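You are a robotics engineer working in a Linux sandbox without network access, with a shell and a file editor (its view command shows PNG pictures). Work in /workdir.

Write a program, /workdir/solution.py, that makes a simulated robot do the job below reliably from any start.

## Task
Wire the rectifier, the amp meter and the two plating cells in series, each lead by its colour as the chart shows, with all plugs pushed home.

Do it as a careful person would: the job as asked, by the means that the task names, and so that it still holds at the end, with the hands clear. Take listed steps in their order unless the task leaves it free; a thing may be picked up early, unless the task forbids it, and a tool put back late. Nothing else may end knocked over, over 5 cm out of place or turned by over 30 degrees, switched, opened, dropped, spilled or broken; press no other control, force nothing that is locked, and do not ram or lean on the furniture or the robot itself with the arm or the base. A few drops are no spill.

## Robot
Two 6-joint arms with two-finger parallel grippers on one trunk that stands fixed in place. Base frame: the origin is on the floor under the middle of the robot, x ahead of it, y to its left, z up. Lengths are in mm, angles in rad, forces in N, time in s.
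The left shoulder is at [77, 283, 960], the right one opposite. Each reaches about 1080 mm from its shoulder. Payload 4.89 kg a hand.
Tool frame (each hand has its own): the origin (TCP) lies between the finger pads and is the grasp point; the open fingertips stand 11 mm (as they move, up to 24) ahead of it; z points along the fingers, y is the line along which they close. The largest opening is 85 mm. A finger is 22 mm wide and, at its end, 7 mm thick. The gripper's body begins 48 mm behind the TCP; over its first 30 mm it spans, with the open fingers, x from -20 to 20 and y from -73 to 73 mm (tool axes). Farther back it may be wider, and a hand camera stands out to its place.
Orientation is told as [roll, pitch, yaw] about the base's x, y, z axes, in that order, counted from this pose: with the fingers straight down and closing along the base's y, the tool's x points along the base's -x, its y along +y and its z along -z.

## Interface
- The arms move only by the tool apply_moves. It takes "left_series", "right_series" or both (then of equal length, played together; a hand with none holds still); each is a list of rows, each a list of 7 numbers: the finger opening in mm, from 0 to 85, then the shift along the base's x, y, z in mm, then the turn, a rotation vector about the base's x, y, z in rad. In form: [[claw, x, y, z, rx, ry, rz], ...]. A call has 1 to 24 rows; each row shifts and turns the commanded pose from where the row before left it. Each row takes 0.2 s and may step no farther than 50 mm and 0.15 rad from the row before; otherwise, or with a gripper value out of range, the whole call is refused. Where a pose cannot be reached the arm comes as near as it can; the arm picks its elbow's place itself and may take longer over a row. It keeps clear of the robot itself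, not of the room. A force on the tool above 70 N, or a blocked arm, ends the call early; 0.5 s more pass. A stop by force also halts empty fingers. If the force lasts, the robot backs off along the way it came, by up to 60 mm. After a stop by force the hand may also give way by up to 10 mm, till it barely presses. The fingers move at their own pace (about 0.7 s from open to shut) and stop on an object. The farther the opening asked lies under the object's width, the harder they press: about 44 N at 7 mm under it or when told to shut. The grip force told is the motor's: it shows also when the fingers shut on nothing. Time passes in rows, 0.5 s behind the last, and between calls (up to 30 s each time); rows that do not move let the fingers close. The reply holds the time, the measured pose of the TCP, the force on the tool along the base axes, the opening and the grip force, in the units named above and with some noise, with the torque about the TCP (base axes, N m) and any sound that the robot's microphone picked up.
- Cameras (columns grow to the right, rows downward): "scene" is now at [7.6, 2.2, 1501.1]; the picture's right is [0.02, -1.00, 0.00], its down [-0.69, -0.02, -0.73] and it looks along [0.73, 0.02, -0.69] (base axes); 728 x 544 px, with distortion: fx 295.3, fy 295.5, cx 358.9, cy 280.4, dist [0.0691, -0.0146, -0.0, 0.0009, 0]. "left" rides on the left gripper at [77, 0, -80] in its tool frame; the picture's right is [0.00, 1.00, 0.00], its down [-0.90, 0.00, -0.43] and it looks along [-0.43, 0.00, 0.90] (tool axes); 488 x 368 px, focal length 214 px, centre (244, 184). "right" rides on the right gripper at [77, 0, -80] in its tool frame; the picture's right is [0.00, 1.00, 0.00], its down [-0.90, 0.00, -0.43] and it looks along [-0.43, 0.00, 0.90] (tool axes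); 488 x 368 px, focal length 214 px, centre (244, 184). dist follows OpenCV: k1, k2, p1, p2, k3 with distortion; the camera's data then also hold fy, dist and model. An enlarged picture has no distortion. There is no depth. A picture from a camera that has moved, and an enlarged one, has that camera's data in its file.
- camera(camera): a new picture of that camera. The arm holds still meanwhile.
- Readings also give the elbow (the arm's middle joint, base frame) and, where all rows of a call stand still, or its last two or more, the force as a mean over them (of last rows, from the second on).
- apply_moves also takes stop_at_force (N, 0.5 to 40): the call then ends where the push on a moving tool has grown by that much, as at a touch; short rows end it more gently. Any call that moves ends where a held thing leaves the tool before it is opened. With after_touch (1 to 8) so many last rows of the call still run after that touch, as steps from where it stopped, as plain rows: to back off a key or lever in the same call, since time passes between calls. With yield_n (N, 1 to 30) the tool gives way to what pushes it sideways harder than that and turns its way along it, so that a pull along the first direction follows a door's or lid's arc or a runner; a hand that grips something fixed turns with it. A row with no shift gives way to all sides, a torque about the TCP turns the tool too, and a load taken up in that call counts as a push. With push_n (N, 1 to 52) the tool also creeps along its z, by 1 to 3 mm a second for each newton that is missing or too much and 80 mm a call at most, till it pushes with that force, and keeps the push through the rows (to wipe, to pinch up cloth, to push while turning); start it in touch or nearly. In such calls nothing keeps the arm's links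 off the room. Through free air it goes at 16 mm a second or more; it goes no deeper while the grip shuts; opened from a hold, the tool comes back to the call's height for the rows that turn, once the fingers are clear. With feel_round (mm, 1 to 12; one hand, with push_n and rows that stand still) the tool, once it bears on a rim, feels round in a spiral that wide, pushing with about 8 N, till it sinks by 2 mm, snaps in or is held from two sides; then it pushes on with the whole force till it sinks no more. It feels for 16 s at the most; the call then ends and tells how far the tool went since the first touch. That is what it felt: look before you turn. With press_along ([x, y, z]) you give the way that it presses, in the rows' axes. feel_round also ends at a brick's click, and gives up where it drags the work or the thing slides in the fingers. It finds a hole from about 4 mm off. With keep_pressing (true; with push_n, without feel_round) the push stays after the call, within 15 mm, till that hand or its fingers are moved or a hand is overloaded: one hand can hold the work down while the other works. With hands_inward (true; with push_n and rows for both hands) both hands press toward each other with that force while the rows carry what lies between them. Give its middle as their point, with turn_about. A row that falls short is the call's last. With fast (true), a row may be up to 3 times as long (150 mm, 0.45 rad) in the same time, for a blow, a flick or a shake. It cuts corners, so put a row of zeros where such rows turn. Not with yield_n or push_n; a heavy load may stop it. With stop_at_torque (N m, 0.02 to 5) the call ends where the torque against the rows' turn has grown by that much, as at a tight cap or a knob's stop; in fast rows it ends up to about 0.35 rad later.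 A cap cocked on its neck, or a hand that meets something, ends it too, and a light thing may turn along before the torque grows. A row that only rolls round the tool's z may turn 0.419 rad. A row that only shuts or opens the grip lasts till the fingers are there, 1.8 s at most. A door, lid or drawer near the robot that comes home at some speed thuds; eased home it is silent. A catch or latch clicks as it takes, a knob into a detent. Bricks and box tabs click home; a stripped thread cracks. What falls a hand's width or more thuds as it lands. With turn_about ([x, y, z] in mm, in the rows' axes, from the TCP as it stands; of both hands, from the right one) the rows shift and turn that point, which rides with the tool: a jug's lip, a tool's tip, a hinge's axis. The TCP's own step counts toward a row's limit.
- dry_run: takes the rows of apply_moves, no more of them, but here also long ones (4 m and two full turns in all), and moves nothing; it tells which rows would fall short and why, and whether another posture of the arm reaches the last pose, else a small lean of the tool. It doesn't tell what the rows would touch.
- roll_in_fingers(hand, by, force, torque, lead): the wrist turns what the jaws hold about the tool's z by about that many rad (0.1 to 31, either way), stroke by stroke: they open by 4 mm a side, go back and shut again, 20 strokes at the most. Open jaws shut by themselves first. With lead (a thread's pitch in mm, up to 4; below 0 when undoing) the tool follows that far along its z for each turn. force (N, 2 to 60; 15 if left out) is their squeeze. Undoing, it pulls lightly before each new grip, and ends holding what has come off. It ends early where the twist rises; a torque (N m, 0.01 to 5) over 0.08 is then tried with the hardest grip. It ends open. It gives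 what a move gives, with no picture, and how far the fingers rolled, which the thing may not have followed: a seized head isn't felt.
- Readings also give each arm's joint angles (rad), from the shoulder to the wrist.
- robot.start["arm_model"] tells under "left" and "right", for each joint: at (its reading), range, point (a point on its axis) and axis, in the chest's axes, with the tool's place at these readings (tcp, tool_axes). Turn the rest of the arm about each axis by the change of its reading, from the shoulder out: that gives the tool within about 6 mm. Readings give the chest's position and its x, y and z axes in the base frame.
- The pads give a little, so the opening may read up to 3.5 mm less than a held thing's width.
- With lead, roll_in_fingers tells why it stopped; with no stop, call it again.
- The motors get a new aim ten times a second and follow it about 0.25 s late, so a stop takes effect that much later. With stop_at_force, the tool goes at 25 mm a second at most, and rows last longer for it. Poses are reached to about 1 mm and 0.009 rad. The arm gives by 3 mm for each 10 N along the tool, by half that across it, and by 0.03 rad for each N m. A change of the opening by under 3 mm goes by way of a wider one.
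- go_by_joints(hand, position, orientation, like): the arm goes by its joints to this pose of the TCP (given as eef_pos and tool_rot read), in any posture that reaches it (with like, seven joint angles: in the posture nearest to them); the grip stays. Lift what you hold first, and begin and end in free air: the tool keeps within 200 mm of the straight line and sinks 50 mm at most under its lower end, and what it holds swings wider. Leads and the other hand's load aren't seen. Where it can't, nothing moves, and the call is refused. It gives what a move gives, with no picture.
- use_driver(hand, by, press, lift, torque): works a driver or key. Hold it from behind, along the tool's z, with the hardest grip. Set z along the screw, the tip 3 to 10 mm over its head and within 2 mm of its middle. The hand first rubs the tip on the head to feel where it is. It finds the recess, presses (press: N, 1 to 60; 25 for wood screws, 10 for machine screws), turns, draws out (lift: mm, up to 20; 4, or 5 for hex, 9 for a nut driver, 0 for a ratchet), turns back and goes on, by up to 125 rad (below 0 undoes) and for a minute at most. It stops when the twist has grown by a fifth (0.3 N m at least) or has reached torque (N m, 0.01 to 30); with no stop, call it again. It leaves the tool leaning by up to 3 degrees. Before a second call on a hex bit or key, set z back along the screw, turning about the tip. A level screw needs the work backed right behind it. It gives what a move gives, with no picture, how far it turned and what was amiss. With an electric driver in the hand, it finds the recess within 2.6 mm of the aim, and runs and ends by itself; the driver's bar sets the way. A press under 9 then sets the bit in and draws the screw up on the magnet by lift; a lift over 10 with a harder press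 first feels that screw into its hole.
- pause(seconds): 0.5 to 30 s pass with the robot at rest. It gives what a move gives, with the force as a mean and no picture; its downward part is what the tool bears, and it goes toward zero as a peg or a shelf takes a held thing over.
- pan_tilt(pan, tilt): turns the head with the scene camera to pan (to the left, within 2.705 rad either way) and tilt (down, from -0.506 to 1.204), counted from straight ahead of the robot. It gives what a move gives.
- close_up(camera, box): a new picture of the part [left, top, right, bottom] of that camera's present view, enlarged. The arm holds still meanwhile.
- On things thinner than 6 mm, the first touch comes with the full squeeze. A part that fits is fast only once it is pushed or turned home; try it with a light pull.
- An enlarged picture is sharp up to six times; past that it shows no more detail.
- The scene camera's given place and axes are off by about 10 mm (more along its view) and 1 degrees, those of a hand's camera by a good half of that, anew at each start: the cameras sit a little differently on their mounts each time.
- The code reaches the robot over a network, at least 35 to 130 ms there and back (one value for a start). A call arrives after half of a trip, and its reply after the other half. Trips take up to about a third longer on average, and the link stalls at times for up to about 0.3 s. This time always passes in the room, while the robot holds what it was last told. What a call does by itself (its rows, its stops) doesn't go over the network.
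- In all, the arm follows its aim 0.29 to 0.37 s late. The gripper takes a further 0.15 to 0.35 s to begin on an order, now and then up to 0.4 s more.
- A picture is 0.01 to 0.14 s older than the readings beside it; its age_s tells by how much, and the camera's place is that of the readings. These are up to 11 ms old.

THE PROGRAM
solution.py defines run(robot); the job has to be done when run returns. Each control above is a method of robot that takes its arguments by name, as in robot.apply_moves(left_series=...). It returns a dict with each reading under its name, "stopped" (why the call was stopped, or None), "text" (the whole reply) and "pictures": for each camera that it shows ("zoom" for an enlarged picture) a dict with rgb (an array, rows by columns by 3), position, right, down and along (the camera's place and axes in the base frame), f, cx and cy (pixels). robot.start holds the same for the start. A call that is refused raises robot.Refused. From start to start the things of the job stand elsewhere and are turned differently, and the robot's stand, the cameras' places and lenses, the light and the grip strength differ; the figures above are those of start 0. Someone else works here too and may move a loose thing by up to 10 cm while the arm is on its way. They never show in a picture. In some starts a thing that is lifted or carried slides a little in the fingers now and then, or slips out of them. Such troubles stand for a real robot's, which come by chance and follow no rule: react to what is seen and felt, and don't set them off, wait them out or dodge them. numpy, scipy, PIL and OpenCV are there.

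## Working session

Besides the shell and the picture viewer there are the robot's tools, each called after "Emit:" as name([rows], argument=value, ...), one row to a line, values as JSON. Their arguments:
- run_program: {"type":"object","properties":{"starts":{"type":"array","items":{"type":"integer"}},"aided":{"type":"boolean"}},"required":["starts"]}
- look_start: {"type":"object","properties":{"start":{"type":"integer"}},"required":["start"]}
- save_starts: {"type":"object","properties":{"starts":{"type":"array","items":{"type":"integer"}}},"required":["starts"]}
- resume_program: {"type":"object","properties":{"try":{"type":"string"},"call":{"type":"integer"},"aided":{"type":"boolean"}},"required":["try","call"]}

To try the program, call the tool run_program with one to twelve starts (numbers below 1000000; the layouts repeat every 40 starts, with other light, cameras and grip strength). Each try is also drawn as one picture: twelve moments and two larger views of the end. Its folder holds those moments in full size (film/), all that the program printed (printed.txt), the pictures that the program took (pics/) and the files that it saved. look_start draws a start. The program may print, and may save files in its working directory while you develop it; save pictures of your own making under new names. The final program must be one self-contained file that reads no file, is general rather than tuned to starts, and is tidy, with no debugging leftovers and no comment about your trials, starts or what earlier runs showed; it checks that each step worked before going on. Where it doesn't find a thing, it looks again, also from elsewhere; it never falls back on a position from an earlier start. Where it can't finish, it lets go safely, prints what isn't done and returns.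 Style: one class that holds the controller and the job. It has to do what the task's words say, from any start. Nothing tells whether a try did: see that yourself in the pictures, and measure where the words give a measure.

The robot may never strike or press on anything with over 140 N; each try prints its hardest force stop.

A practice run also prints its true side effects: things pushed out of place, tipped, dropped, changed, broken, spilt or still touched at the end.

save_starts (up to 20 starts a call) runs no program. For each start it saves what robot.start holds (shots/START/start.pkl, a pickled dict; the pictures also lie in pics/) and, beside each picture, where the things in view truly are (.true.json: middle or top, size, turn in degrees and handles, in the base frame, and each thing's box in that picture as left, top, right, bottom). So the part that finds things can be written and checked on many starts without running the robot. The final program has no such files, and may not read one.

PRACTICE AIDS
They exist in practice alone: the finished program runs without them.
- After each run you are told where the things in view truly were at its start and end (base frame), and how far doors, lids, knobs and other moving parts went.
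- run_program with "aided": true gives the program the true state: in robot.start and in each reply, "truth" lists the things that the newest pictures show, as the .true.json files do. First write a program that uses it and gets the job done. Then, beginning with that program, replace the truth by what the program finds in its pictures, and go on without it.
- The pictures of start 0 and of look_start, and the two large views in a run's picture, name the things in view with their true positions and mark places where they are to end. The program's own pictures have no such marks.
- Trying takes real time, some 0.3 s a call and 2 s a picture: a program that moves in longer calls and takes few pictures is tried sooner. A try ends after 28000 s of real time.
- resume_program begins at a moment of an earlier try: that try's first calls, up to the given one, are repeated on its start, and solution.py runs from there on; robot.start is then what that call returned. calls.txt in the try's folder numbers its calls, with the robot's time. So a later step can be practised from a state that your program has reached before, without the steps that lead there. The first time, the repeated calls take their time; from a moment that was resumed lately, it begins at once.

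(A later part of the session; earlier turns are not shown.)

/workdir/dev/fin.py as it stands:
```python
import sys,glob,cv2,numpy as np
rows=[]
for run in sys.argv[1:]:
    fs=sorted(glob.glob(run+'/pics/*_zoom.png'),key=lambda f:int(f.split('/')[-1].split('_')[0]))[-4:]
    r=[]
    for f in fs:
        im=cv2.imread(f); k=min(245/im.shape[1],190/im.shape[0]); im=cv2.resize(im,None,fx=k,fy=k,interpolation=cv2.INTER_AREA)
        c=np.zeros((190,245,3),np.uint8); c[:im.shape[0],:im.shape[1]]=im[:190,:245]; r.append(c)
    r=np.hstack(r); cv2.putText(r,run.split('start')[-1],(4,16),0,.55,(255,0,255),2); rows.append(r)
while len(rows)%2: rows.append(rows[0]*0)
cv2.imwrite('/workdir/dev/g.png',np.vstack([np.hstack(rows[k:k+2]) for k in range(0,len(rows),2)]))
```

View /workdir/dev/g2.png

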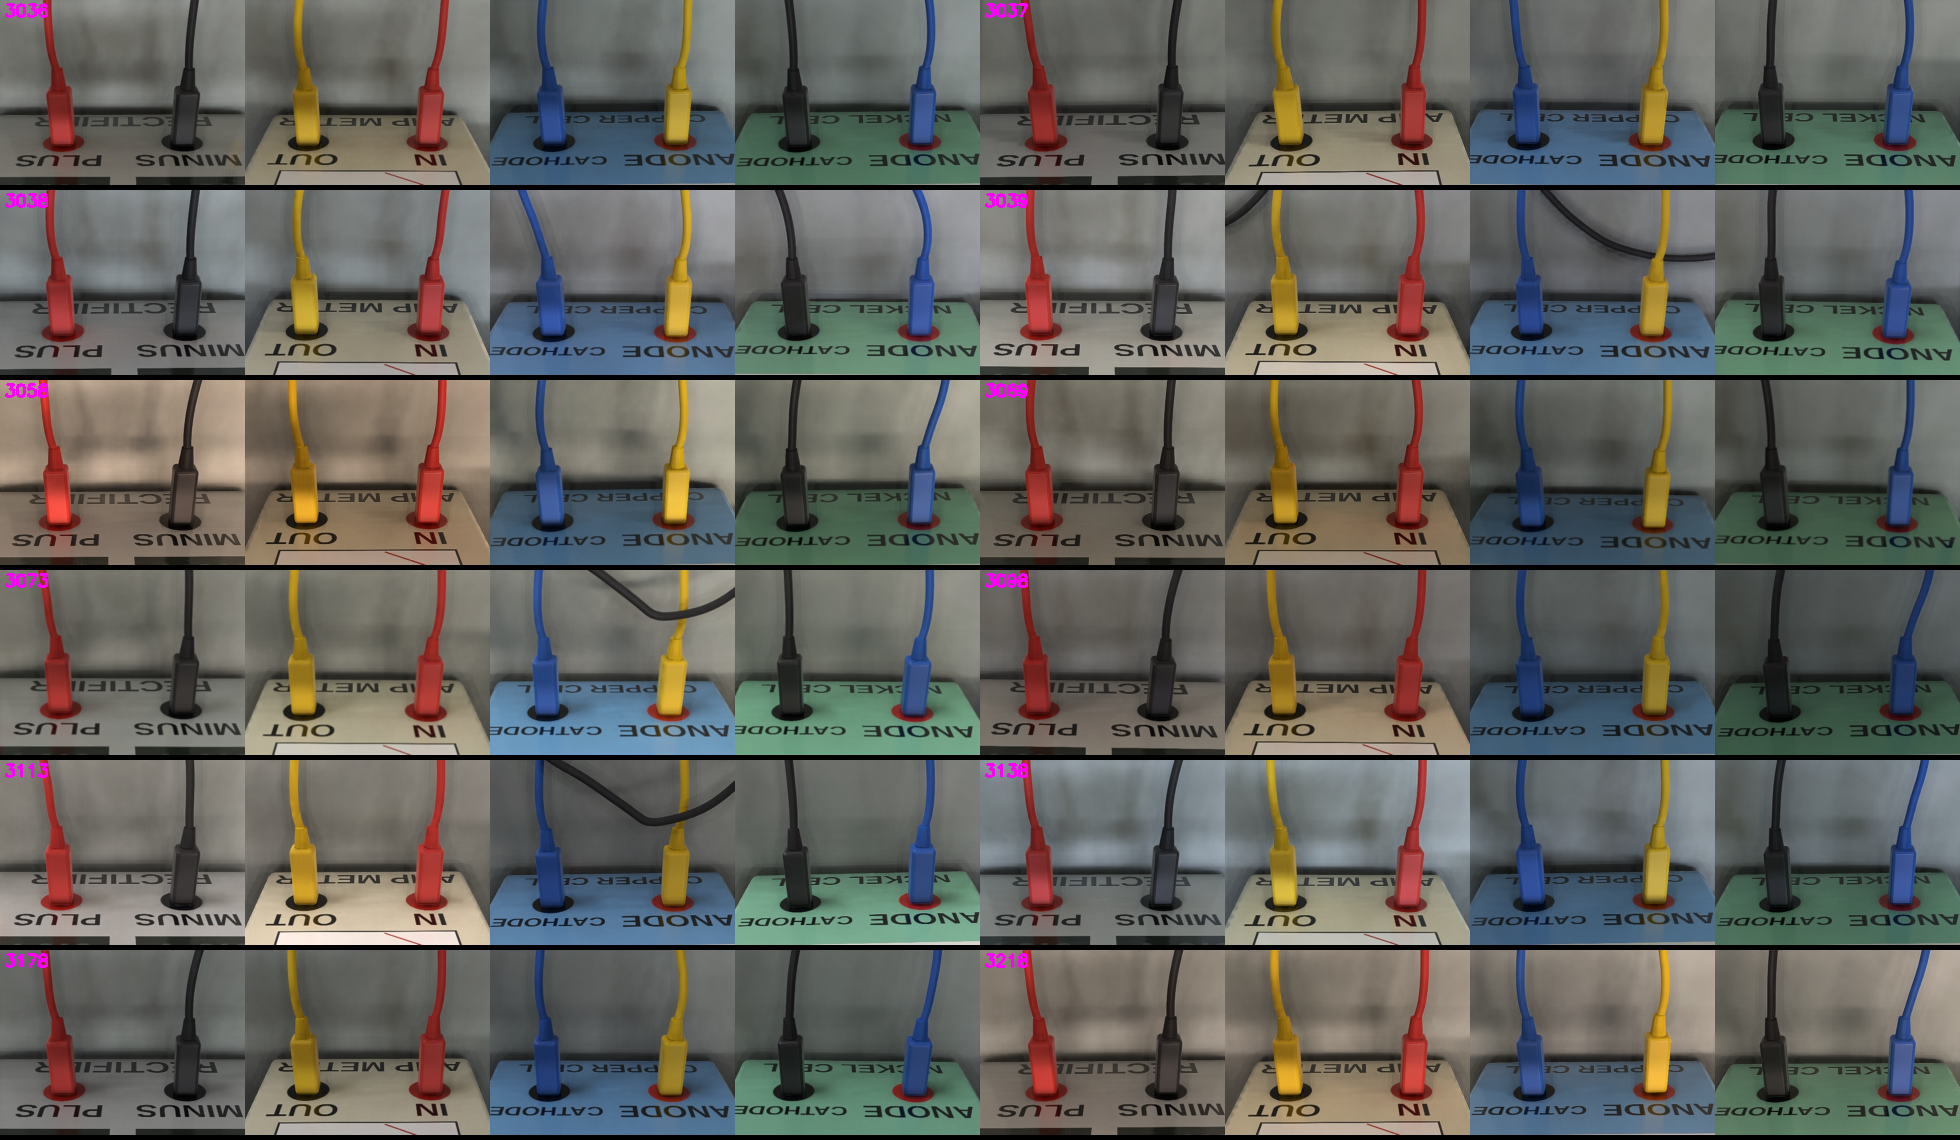

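Emit:
run_program(starts=[4000,4003,4006,4007,4010,4012,4013,4016,4019,4020,4023,4032])

```text
start 4000: the program ran to its end; ended at 877 s after 494 calls; force stops 0; side effects: none; picture: runs/052_start4000/film.png
truly, at the start (base frame, mm): red lead middle [675.0, 189.0, 743.0]; red plug middle [766.0, 234.0, 746.0], turned -92.0 degrees; red plug middle [763.0, 139.0, 746.0], turned -92.0 degrees; yellow lead middle [712.0, -37.0, 743.0]; yellow plug middle [774.0, 44.0, 746.0], turned -66.0 degrees; yellow plug middle [814.0, -43.0, 746.0], turned -66.0 degrees; blue lead middle [644.0, -181.0, 743.0]; blue plug middle [733.0, -134.0, 746.0], turned -90.0 degrees; blue plug middle [733.0, -229.0, 746.0], turned -90.0 degrees; black lead middle [641.0, 16.0, 742.0]; black plug middle [808.0, 306.0, 746.0], turned -94.0 degrees; black plug middle [768.0, -293.0, 746.0], turned -94.0 degrees; nickel cell middle [917.0, -222.0, 801.0], turned -84.0 degrees; copper cell middle [929.0, -63.0, 801.0], turned -89.0 degrees
truly, at the end (base frame, mm): red lead middle [774.0, 167.0, 774.0]; red plug middle [868.0, 228.0, 785.0], turned -82.0 degrees; red plug middle [854.0, 119.0, 785.0], turned -80.0 degrees; yellow lead middle [780.0, 6.0, 773.0]; yellow plug middle [865.0, 56.0, 785.0], turned -81.0 degrees; yellow plug middle [873.0, -29.0, 785.0], turned -91.0 degrees; blue lead middle [780.0, -143.0, 772.0]; blue plug middle [872.0, -92.0, 785.0], turned -91.0 degrees; blue plug middle [862.0, -195.0, 785.0], turned -83.0 degrees; black lead middle [693.0, 14.0, 752.0]; black plug middle [859.0, 292.0, 785.0], turned -82.0 degrees; black plug middle [870.0, -258.0, 785.0], turned -84.0 degrees
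All plugs are home.

start 4003: the program ran to its end; ended at 809 s after 449 calls; force stops 0; side effects: none; picture: runs/052_start4003/film.png
truly, at the start (base frame, mm): red lead middle [569.0, 115.0, 743.0]; red plug middle [666.0, 144.0, 746.0], turned -101.0 degrees; red plug middle [648.0, 51.0, 746.0], turned -101.0 degrees; yellow lead middle [586.0, -109.0, 743.0]; yellow plug middle [648.0, -34.0, 746.0], turned -72.0 degrees; yellow plug middle [693.0, -125.0, 746.0], turned -73.0 degrees; blue lead middle [567.0, -101.0, 746.0]; blue plug middle [669.0, -76.0, 746.0], turned -100.0 degrees; blue plug middle [640.0, -165.0, 746.0], turned -102.0 degrees; black lead middle [465.0, -60.0, 642.0]; black plug middle [559.0, 223.0, 747.0], turned -63.0 degrees; black plug middle [574.0, -333.0, 747.0], turned -113.0 degrees; rectifier middle [816.0, 173.0, 799.0], turned -85.0 degrees; nickel cell middle [807.0, -339.0, 801.0], turned -94.0 degrees; amp meter middle [832.0, 6.0, 794.0], turned -88.0 degrees
truly, at the end (base frame, mm): red lead middle [676.0, 79.0, 773.0]; red plug middle [757.0, 136.0, 785.0], turned -85.0 degrees; red plug middle [772.0, 37.0, 785.0], turned -89.0 degrees; yellow lead middle [681.0, -77.0, 774.0]; yellow plug middle [773.0, -27.0, 785.0], turned -89.0 degrees; yellow plug middle [766.0, -131.0, 785.0], turned -91.0 degrees; blue lead middle [670.0, -243.0, 773.0]; blue plug middle [765.0, -195.0, 785.0], turned -91.0 degrees; blue plug middle [750.0, -304.0, 785.0], turned -93.0 degrees; black lead middle [579.0, -99.0, 755.0]; black plug middle [751.0, 199.0, 785.0], turned -85.0 degrees; black plug middle [747.0, -368.0, 785.0], turned -102.0 degrees; nickel cell middle [810.0, -340.0, 801.0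], turned -93.0 degrees; carbon pad middle [790.0, 595.0, 744.0], turned -90.0 degrees
All plugs are home.

start 4006: the program ran to its end; ended at 920 s after 573 calls; force stops 0; side effects: none; picture: runs/052_start4006/film.png
truly, at the start (base frame, mm): red lead middle [610.0, 212.0, 743.0]; red plug middle [694.0, 268.0, 746.0], turned -84.0 degrees; red plug middle [704.0, 173.0, 746.0], turned -84.0 degrees; yellow lead middle [536.0, 63.0, 743.0]; yellow plug middle [631.0, 99.0, 746.0], turned -97.0 degrees; yellow plug middle [619.0, 4.0, 746.0], turned -97.0 degrees; blue lead middle [618.0, -193.0, 743.0]; blue plug middle [719.0, -184.0, 746.0], turned -113.0 degrees; blue plug middle [682.0, -272.0, 746.0], turned -113.0 degrees; black lead middle [491.0, -67.0, 688.0]; black plug middle [625.0, 222.0, 748.0], turned -76.0 degrees; black plug middle [621.0, -363.0, 748.0], turned -108.0 degrees; nickel cell middle [809.0, -318.0, 801.0], turned -94.0 degrees; copper cell middle [830.0, -162.0, 801.0], turned -92.0 degrees; rectifier middle [826.0, 175.0, 799.0], turned -85.0 degrees
truly, at the end (base frame, mm): red lead middle [684.0, 83.0, 767.0]; red plug middle [768.0, 139.0, 785.0], turned -86.0 degrees; red plug middle [773.0, 35.0, 785.0], turned -90.0 degrees; yellow lead middle [684.0, -77.0, 773.0]; yellow plug middle [773.0, -28.0, 785.0], turned -90.0 degrees; yellow plug middle [772.0, -128.0, 785.0], turned -92.0 degrees; blue lead middle [681.0, -239.0, 773.0]; blue plug middle [770.0, -191.0, 785.0], turned -92.0 degrees; blue plug middle [769.0, -288.0, 785.0], turned -87.0 degrees; black lead middle [598.0, -94.0, 754.0]; black plug middle [763.0, 203.0, 785.0], turned -86.0 degrees; black plug middle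 [772.0, -352.0, 785.0], turned -88.0 degrees; nickel cell middle [832.0, -317.0, 801.0], turned -87.0 degrees; carbon pad middle [790.0, 595.0, 744.0], turned -90.0 degrees
All plugs are home.

start 4007: the program ran to its end; ended at 827 s after 484 calls; force stops 0; side effects: none; picture: runs/052_start4007/film.png
truly, at the start (base frame, mm): red lead middle [673.0, 214.0, 743.0]; red plug middle [731.0, 298.0, 746.0], turned -63.0 degrees; red plug middle [774.0, 213.0, 746.0], turned -63.0 degrees; yellow lead middle [710.0, 29.0, 743.0]; yellow plug middle [796.0, 83.0, 746.0], turned -86.0 degrees; yellow plug middle [802.0, -13.0, 746.0], turned -86.0 degrees; blue lead middle [715.0, -127.0, 744.0]; blue plug middle [798.0, -70.0, 746.0], turned -83.0 degrees; blue plug middle [809.0, -165.0, 746.0], turned -83.0 degrees; black lead middle [638.0, 172.0, 742.0]; black plug middle [791.0, 469.0, 746.0], turned -91.0 degrees; black plug middle [777.0, -131.0, 746.0], turned -91.0 degrees; rectifier middle [933.0, 313.0, 799.0], turned -88.0 degrees; amp meter middle [914.0, 144.0, 794.0], turned -90.0 degrees
truly, at the end (base frame, mm): red lead middle [778.0, 229.0, 774.0]; red plug middle [872.0, 279.0, 785.0], turned -88.0 degrees; red plug middle [861.0, 176.0, 785.0], turned -90.0 degrees; yellow lead middle [778.0, 62.0, 772.0]; yellow plug middle [860.0, 112.0, 785.0], turned -91.0 degrees; yellow plug middle [873.0, 19.0, 785.0], turned -90.0 degrees; blue lead middle [787.0, -92.0, 765.0]; blue plug middle [873.0, -45.0, 784.0], turned -90.0 degrees; blue plug middle [873.0, -139.0, 785.0], turned -89.0 degrees; black lead middle [733.0, 97.0, 753.0]; black plug middle [870.0, 343.0, 785.0], turned -89.0 degrees; black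 plug middle [873.0, -203.0, 785.0], turned -90.0 degrees
All plugs are home.

start 4010: the program ran to its end; ended at 843 s after 458 calls; force stops 0; side effects: none; picture: runs/052_start4010/film.png
truly, at the start (base frame, mm): red lead middle [579.0, 261.0, 743.0]; red plug middle [680.0, 272.0, 746.0], turned -112.0 degrees; red plug middle [645.0, 184.0, 746.0], turned -112.0 degrees; yellow lead middle [541.0, -2.0, 743.0]; yellow plug middle [599.0, 81.0, 746.0], turned -63.0 degrees; yellow plug middle [642.0, -5.0, 746.0], turned -63.0 degrees; blue lead middle [624.0, -243.0, 743.0]; blue plug middle [672.0, -155.0, 746.0], turned -56.0 degrees; blue plug middle [726.0, -233.0, 746.0], turned -56.0 degrees; black lead middle [486.0, 71.0, 679.0]; black plug middle [626.0, 352.0, 748.0], turned -75.0 degrees; black plug middle [601.0, -224.0, 748.0], turned -110.0 degrees; nickel cell middle [825.0, -231.0, 801.0], turned -90.0 degrees; copper cell middle [831.0, -69.0, 801.0], turned -91.0 degrees
truly, at the end (base frame, mm): red lead middle [676.0, 179.0, 774.0]; red plug middle [757.0, 237.0, 785.0], turned -93.0 degrees; red plug middle [769.0, 122.0, 785.0], turned -91.0 degrees; yellow lead middle [681.0, 12.0, 773.0]; yellow plug middle [767.0, 58.0, 785.0], turned -92.0 degrees; yellow plug middle [772.0, -35.0, 785.0], turned -92.0 degrees; blue lead middle [683.0, -148.0, 768.0]; blue plug middle [770.0, -99.0, 785.0], turned -92.0 degrees; blue plug middle [768.0, -199.0, 785.0], turned -90.0 degrees; black lead middle [599.0, 36.0, 755.0]; black plug middle [760.0, 301.0, 785.0], turned -111.0 degrees; black plug middle [769.0, -263.0, 785.0], turned -91.0 degrees; rectifier middle [820.0, 266.0, 799.0], turned -93.0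 degrees; nickel cell middle [831.0, -231.0, 801.0], turned -90.0 degrees
All plugs are home.

start 4012: the program ran to its end; ended at 834 s after 469 calls; force stops 0; side effects: none; picture: runs/052_start4012/film.png
truly, at the start (base frame, mm): red lead middle [681.0, 47.0, 743.0]; red plug middle [739.0, 130.0, 746.0], turned -63.0 degrees; red plug middle [782.0, 46.0, 746.0], turned -63.0 degrees; yellow lead middle [617.0, -126.0, 746.0]; yellow plug middle [673.0, -40.0, 746.0], turned -61.0 degrees; yellow plug middle [718.0, -125.0, 746.0], turned -62.0 degrees; blue lead middle [716.0, -237.0, 743.0]; blue plug middle [817.0, -237.0, 746.0], turned -118.0 degrees; blue plug middle [773.0, -321.0, 746.0], turned -118.0 degrees; black lead middle [628.0, -98.0, 742.0]; black plug middle [750.0, 212.0, 746.0], turned -85.0 degrees; black plug middle [798.0, -386.0, 746.0], turned -85.0 degrees; nickel cell middle [935.0, -380.0, 801.0], turned -90.0 degrees
truly, at the end (base frame, mm): red lead middle [762.0, 26.0, 774.0]; red plug middle [852.0, 88.0, 785.0], turned -85.0 degrees; red plug middle [847.0, -24.0, 785.0], turned -82.0 degrees; yellow lead middle [772.0, -146.0, 773.0]; yellow plug middle [855.0, -87.0, 785.0], turned -83.0 degrees; yellow plug middle [866.0, -186.0, 785.0], turned -85.0 degrees; blue lead middle [784.0, -301.0, 774.0]; blue plug middle [871.0, -249.0, 785.0], turned -86.0 degrees; blue plug middle [873.0, -348.0, 785.0], turned -90.0 degrees; black lead middle [694.0, -127.0, 752.0]; black plug middle [846.0, 151.0, 785.0], turned -86.0 degrees; black plug middle [873.0, -412.0, 785.0], turned -90.0 degrees
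All plugs are home.

start 4013: the program ran to its end; ended at 864 s after 486 calls; force stops 0; side effects: none; picture: runs/052_start4013/film.png
truly, at the start (base frame, mm): red lead middle [658.0, 154.0, 743.0]; red plug middle [757.0, 171.0, 746.0], turned -108.0 degrees; red plug middle [727.0, 80.0, 746.0], turned -108.0 degrees; yellow lead middle [585.0, -27.0, 743.0]; yellow plug middle [674.0, 23.0, 746.0], turned -89.0 degrees; yellow plug middle [676.0, -73.0, 746.0], turned -89.0 degrees; blue lead middle [588.0, -177.0, 743.0]; blue plug middle [675.0, -127.0, 746.0], turned -88.0 degrees; blue plug middle [679.0, -222.0, 746.0], turned -88.0 degrees; black lead middle [544.0, 29.0, 691.0]; black plug middle [679.0, 318.0, 748.0], turned -76.0 degrees; black plug middle [677.0, -268.0, 748.0], turned -108.0 degrees; rectifier middle [859.0, 205.0, 799.0], turned -92.0 degrees
truly, at the end (base frame, mm): red lead middle [721.0, 120.0, 774.0]; red plug middle [796.0, 175.0, 785.0], turned -91.0 degrees; red plug middle [821.0, 71.0, 785.0], turned -95.0 degrees; yellow lead middle [731.0, -37.0, 772.0]; yellow plug middle [815.0, 7.0, 785.0], turned -95.0 degrees; yellow plug middle [823.0, -81.0, 785.0], turned -90.0 degrees; blue lead middle [735.0, -193.0, 774.0]; blue plug middle [823.0, -145.0, 785.0], turned -90.0 degrees; blue plug middle [823.0, -241.0, 785.0], turned -89.0 degrees; black lead middle [651.0, -50.0, 754.0]; black plug middle [798.0, 239.0, 785.0], turned -92.0 degrees; black plug middle [823.0, -305.0, 785.0], turned -90.0 degrees
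All plugs are home.

start 4016: the program ran to its end; ended at 956 s after 535 calls; force stops 0; side effects: none; picture: runs/052_start4016/film.png
truly, at the start (base frame, mm): red lead middle [728.0, 226.0, 743.0]; red plug middle [822.0, 263.0, 746.0], turned -97.0 degrees; red plug middle [811.0, 169.0, 746.0], turned -97.0 degrees; yellow lead middle [658.0, 35.0, 743.0]; yellow plug middle [709.0, 124.0, 746.0], turned -58.0 degrees; yellow plug middle [760.0, 42.0, 746.0], turned -58.0 degrees; blue lead middle [666.0, -127.0, 743.0]; blue plug middle [714.0, -39.0, 746.0], turned -56.0 degrees; blue plug middle [767.0, -117.0, 746.0], turned -56.0 degrees; black lead middle [583.0, 95.0, 675.0]; black plug middle [673.0, 404.0, 748.0], turned -64.0 degrees; black plug middle [739.0, -172.0, 748.0], turned -99.0 degrees
truly, at the end (base frame, mm): red lead middle [784.0, 224.0, 774.0]; red plug middle [870.0, 282.0, 785.0], turned -92.0 degrees; red plug middle [873.0, 167.0, 785.0], turned -90.0 degrees; yellow lead middle [784.0, 60.0, 773.0]; yellow plug middle [873.0, 103.0, 785.0], turned -90.0 degrees; yellow plug middle [873.0, 18.0, 785.0], turned -90.0 degrees; blue lead middle [785.0, -96.0, 774.0]; blue plug middle [873.0, -46.0, 785.0], turned -90.0 degrees; blue plug middle [873.0, -148.0, 785.0], turned -90.0 degrees; black lead middle [705.0, 79.0, 753.0]; black plug middle [872.0, 346.0, 785.0], turned -92.0 degrees; black plug middle [873.0, -212.0, 785.0], turned -90.0 degrees
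All plugs are home.

start 4019: the program ran to its end; ended at 997 s after 569 calls; force stops 0; side effects: none; picture: runs/052_start4019/film.png
truly, at the start (base frame, mm): red lead middle [608.0, 143.0, 745.0]; red plug middle [669.0, 225.0, 746.0], turned -65.0 degrees; red plug middle [708.0, 138.0, 746.0], turned -64.0 degrees; yellow lead middle [595.0, 46.0, 744.0]; yellow plug middle [689.0, 75.0, 747.0], turned -106.0 degrees; yellow plug middle [677.0, -18.0, 746.0], turned -98.0 degrees; blue lead middle [572.0, -172.0, 743.0]; blue plug middle [649.0, -106.0, 746.0], turned -77.0 degrees; blue plug middle [670.0, -199.0, 746.0], turned -77.0 degrees; black lead middle [481.0, 41.0, 672.0]; black plug middle [566.0, 351.0, 748.0], turned -64.0 degrees; black plug middle [634.0, -228.0, 748.0], turned -102.0 degrees; nickel cell middle [812.0, -225.0, 801.0], turned -93.0 degrees; copper cell middle [826.0, -68.0, 801.0], turned -87.0 degrees
truly, at the end (base frame, mm): red lead middle [682.0, 182.0, 771.0]; red plug middle [773.0, 233.0, 785.0], turned -90.0 degrees; red plug middle [766.0, 126.0, 785.0], turned -93.0 degrees; yellow lead middle [681.0, 14.0, 771.0]; yellow plug middle [763.0, 62.0, 785.0], turned -94.0 degrees; yellow plug middle [773.0, -35.0, 785.0], turned -90.0 degrees; blue lead middle [680.0, -138.0, 773.0]; blue plug middle [773.0, -99.0, 785.0], turned -90.0 degrees; blue plug middle [763.0, -188.0, 785.0], turned -93.0 degrees; black lead middle [594.0, 44.0, 754.0]; black plug middle [773.0, 297.0, 785.0], turned -90.0 degrees; black plug middle [759.0, -251.0, 785.0], turned -94.0 degrees; rectifier middle [835.0, 265.0, 799.0], turned -90.0 degrees; nickel cell middle [823.0, -224.0, 801.0], turned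 -94.0 degrees
black lead at the nickel cell: another lead lies between the fingers
All plugs are home.

start 4020: the program ran to its end; ended at 886 s after 488 calls; force stops 0; side effects: none; picture: runs/052_start4020/film.png
truly, at the start (base frame, mm): red lead middle [608.0, 234.0, 743.0]; red plug middle [680.0, 306.0, 746.0], turned -73.0 degrees; red plug middle [707.0, 215.0, 746.0], turned -73.0 degrees; yellow lead middle [512.0, 138.0, 743.0]; yellow plug middle [606.0, 177.0, 746.0], turned -96.0 degrees; yellow plug middle [596.0, 82.0, 746.0], turned -96.0 degrees; blue lead middle [589.0, -74.0, 743.0]; blue plug middle [676.0, -23.0, 746.0], turned -87.0 degrees; blue plug middle [681.0, -118.0, 746.0], turned -87.0 degrees; black lead middle [479.0, 94.0, 666.0]; black plug middle [620.0, 361.0, 748.0], turned -75.0 degrees; black plug middle [577.0, -204.0, 748.0], turned -118.0 degrees; nickel cell middle [825.0, -166.0, 801.0], turned -88.0 degrees; copper cell middle [829.0, -9.0, 801.0], turned -85.0 degrees; amp meter middle [826.0, 143.0, 794.0], turned -93.0 degrees; rectifier middle [835.0, 315.0, 799.0], turned -90.0 degrees
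truly, at the end (base frame, mm): red lead middle [683.0, 233.0, 774.0]; red plug middle [773.0, 283.0, 785.0], turned -90.0 degrees; red plug middle [770.0, 179.0, 785.0], turned -93.0 degrees; yellow lead middle [680.0, 68.0, 773.0]; yellow plug middle [766.0, 115.0, 785.0], turned -94.0 degrees; yellow plug middle [771.0, 23.0, 785.0], turned -88.0 degrees; blue lead middle [682.0, -87.0, 773.0]; blue plug middle [773.0, -41.0, 785.0], turned -88.0 degrees; blue plug middle [768.0, -134.0, 785.0], turned -89.0 degrees; black lead middle [598.0, 91.0, 755.0]; black plug middle [773.0, 347.0, 785.0], turned -108.0 degrees; black plug middle [768.0, -198.0, 785.0], turned -90.0 degrees; rectifier middle [835.0, 315.0, 799.0], turned -90.0 degrees
black lead at the nickel cell: the plug slipped out of the fingers
All plugs are home.

start 4023: the program ran to its end; ended at 905 s after 521 calls; force stops 0; side effects: none; picture: runs/052_start4023/film.png
truly, at the start (base frame, mm): red lead middle [666.0, 244.0, 744.0]; red plug middle [730.0, 318.0, 746.0], turned -72.0 degrees; red plug middle [771.0, 231.0, 746.0], turned -72.0 degrees; yellow lead middle [617.0, 83.0, 744.0]; yellow plug middle [712.0, 119.0, 746.0], turned -96.0 degrees; yellow plug middle [701.0, 32.0, 746.0], turned -93.0 degrees; blue lead middle [563.0, -86.0, 744.0]; blue plug middle [621.0, -3.0, 746.0], turned -62.0 degrees; blue plug middle [664.0, -88.0, 746.0], turned -63.0 degrees; black lead middle [638.0, 126.0, 743.0]; black plug middle [798.0, 421.0, 746.0], turned -82.0 degrees; black plug middle [756.0, -177.0, 746.0], turned -94.0 degrees; rectifier middle [867.0, 310.0, 799.0], turned -89.0 degrees
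truly, at the end (base frame, mm): red lead middle [728.0, 216.0, 766.0]; red plug middle [806.0, 276.0, 785.0], turned -89.0 degrees; red plug middle [821.0, 174.0, 785.0], turned -88.0 degrees; yellow lead middle [732.0, 75.0, 766.0]; yellow plug middle [823.0, 110.0, 785.0], turned -89.0 degrees; yellow plug middle [815.0, 28.0, 785.0], turned -94.0 degrees; blue lead middle [730.0, -93.0, 772.0]; blue plug middle [811.0, -36.0, 785.0], turned -95.0 degrees; blue plug middle [823.0, -148.0, 785.0], turned -90.0 degrees; black lead middle [690.0, 89.0, 755.0]; black plug middle [805.0, 341.0, 785.0], turned -89.0 degrees; black plug middle [823.0, -212.0, 785.0], turned -90.0 degrees; rectifier middle [867.0, 310.0, 799.0], turned -89.0 degrees
All plugs are home.

start 4032: the program ran to its end; ended at 866 s after 485 calls; force stops 0; side effects: none; picture: runs/052_start4032/film.png
truly, at the start (base frame, mm): red lead middle [703.0, 43.0, 743.0]; red plug middle [748.0, 135.0, 746.0], turned -55.0 degrees; red plug middle [802.0, 57.0, 746.0], turned -53.0 degrees; yellow lead middle [695.0, -37.0, 744.0]; yellow plug middle [796.0, -26.0, 746.0], turned -111.0 degrees; yellow plug middle [760.0, -114.0, 746.0], turned -112.0 degrees; blue lead middle [662.0, -253.0, 744.0]; blue plug middle [762.0, -239.0, 746.0], turned -109.0 degrees; blue plug middle [729.0, -328.0, 746.0], turned -109.0 degrees; black lead middle [656.0, -47.0, 743.0]; black plug middle [799.0, 257.0, 746.0], turned -88.0 degrees; black plug middle [812.0, -343.0, 746.0], turned -89.0 degrees
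truly, at the end (base frame, mm): red lead middle [775.0, 64.0, 774.0]; red plug middle [856.0, 128.0, 785.0], turned -81.0 degrees; red plug middle [869.0, 19.0, 785.0], turned -87.0 degrees; yellow lead middle [784.0, -87.0, 773.0]; yellow plug middle [872.0, -44.0, 785.0], turned -88.0 degrees; yellow plug middle [873.0, -127.0, 785.0], turned -91.0 degrees; blue lead middle [787.0, -242.0, 767.0]; blue plug middle [872.0, -191.0, 785.0], turned -91.0 degrees; blue plug middle [873.0, -298.0, 785.0], turned -90.0 degrees; black lead middle [728.0, -68.0, 754.0]; black plug middle [847.0, 191.0, 785.0], turned -82.0 degrees; black plug middle [873.0, -362.0, 785.0], turned -90.0 degrees
All plugs are home.
```

```bash
cd /workdir && python dev/fin.py runs/052_start*; cp dev/g.png dev/g2.png
```

```text
(no output)
```

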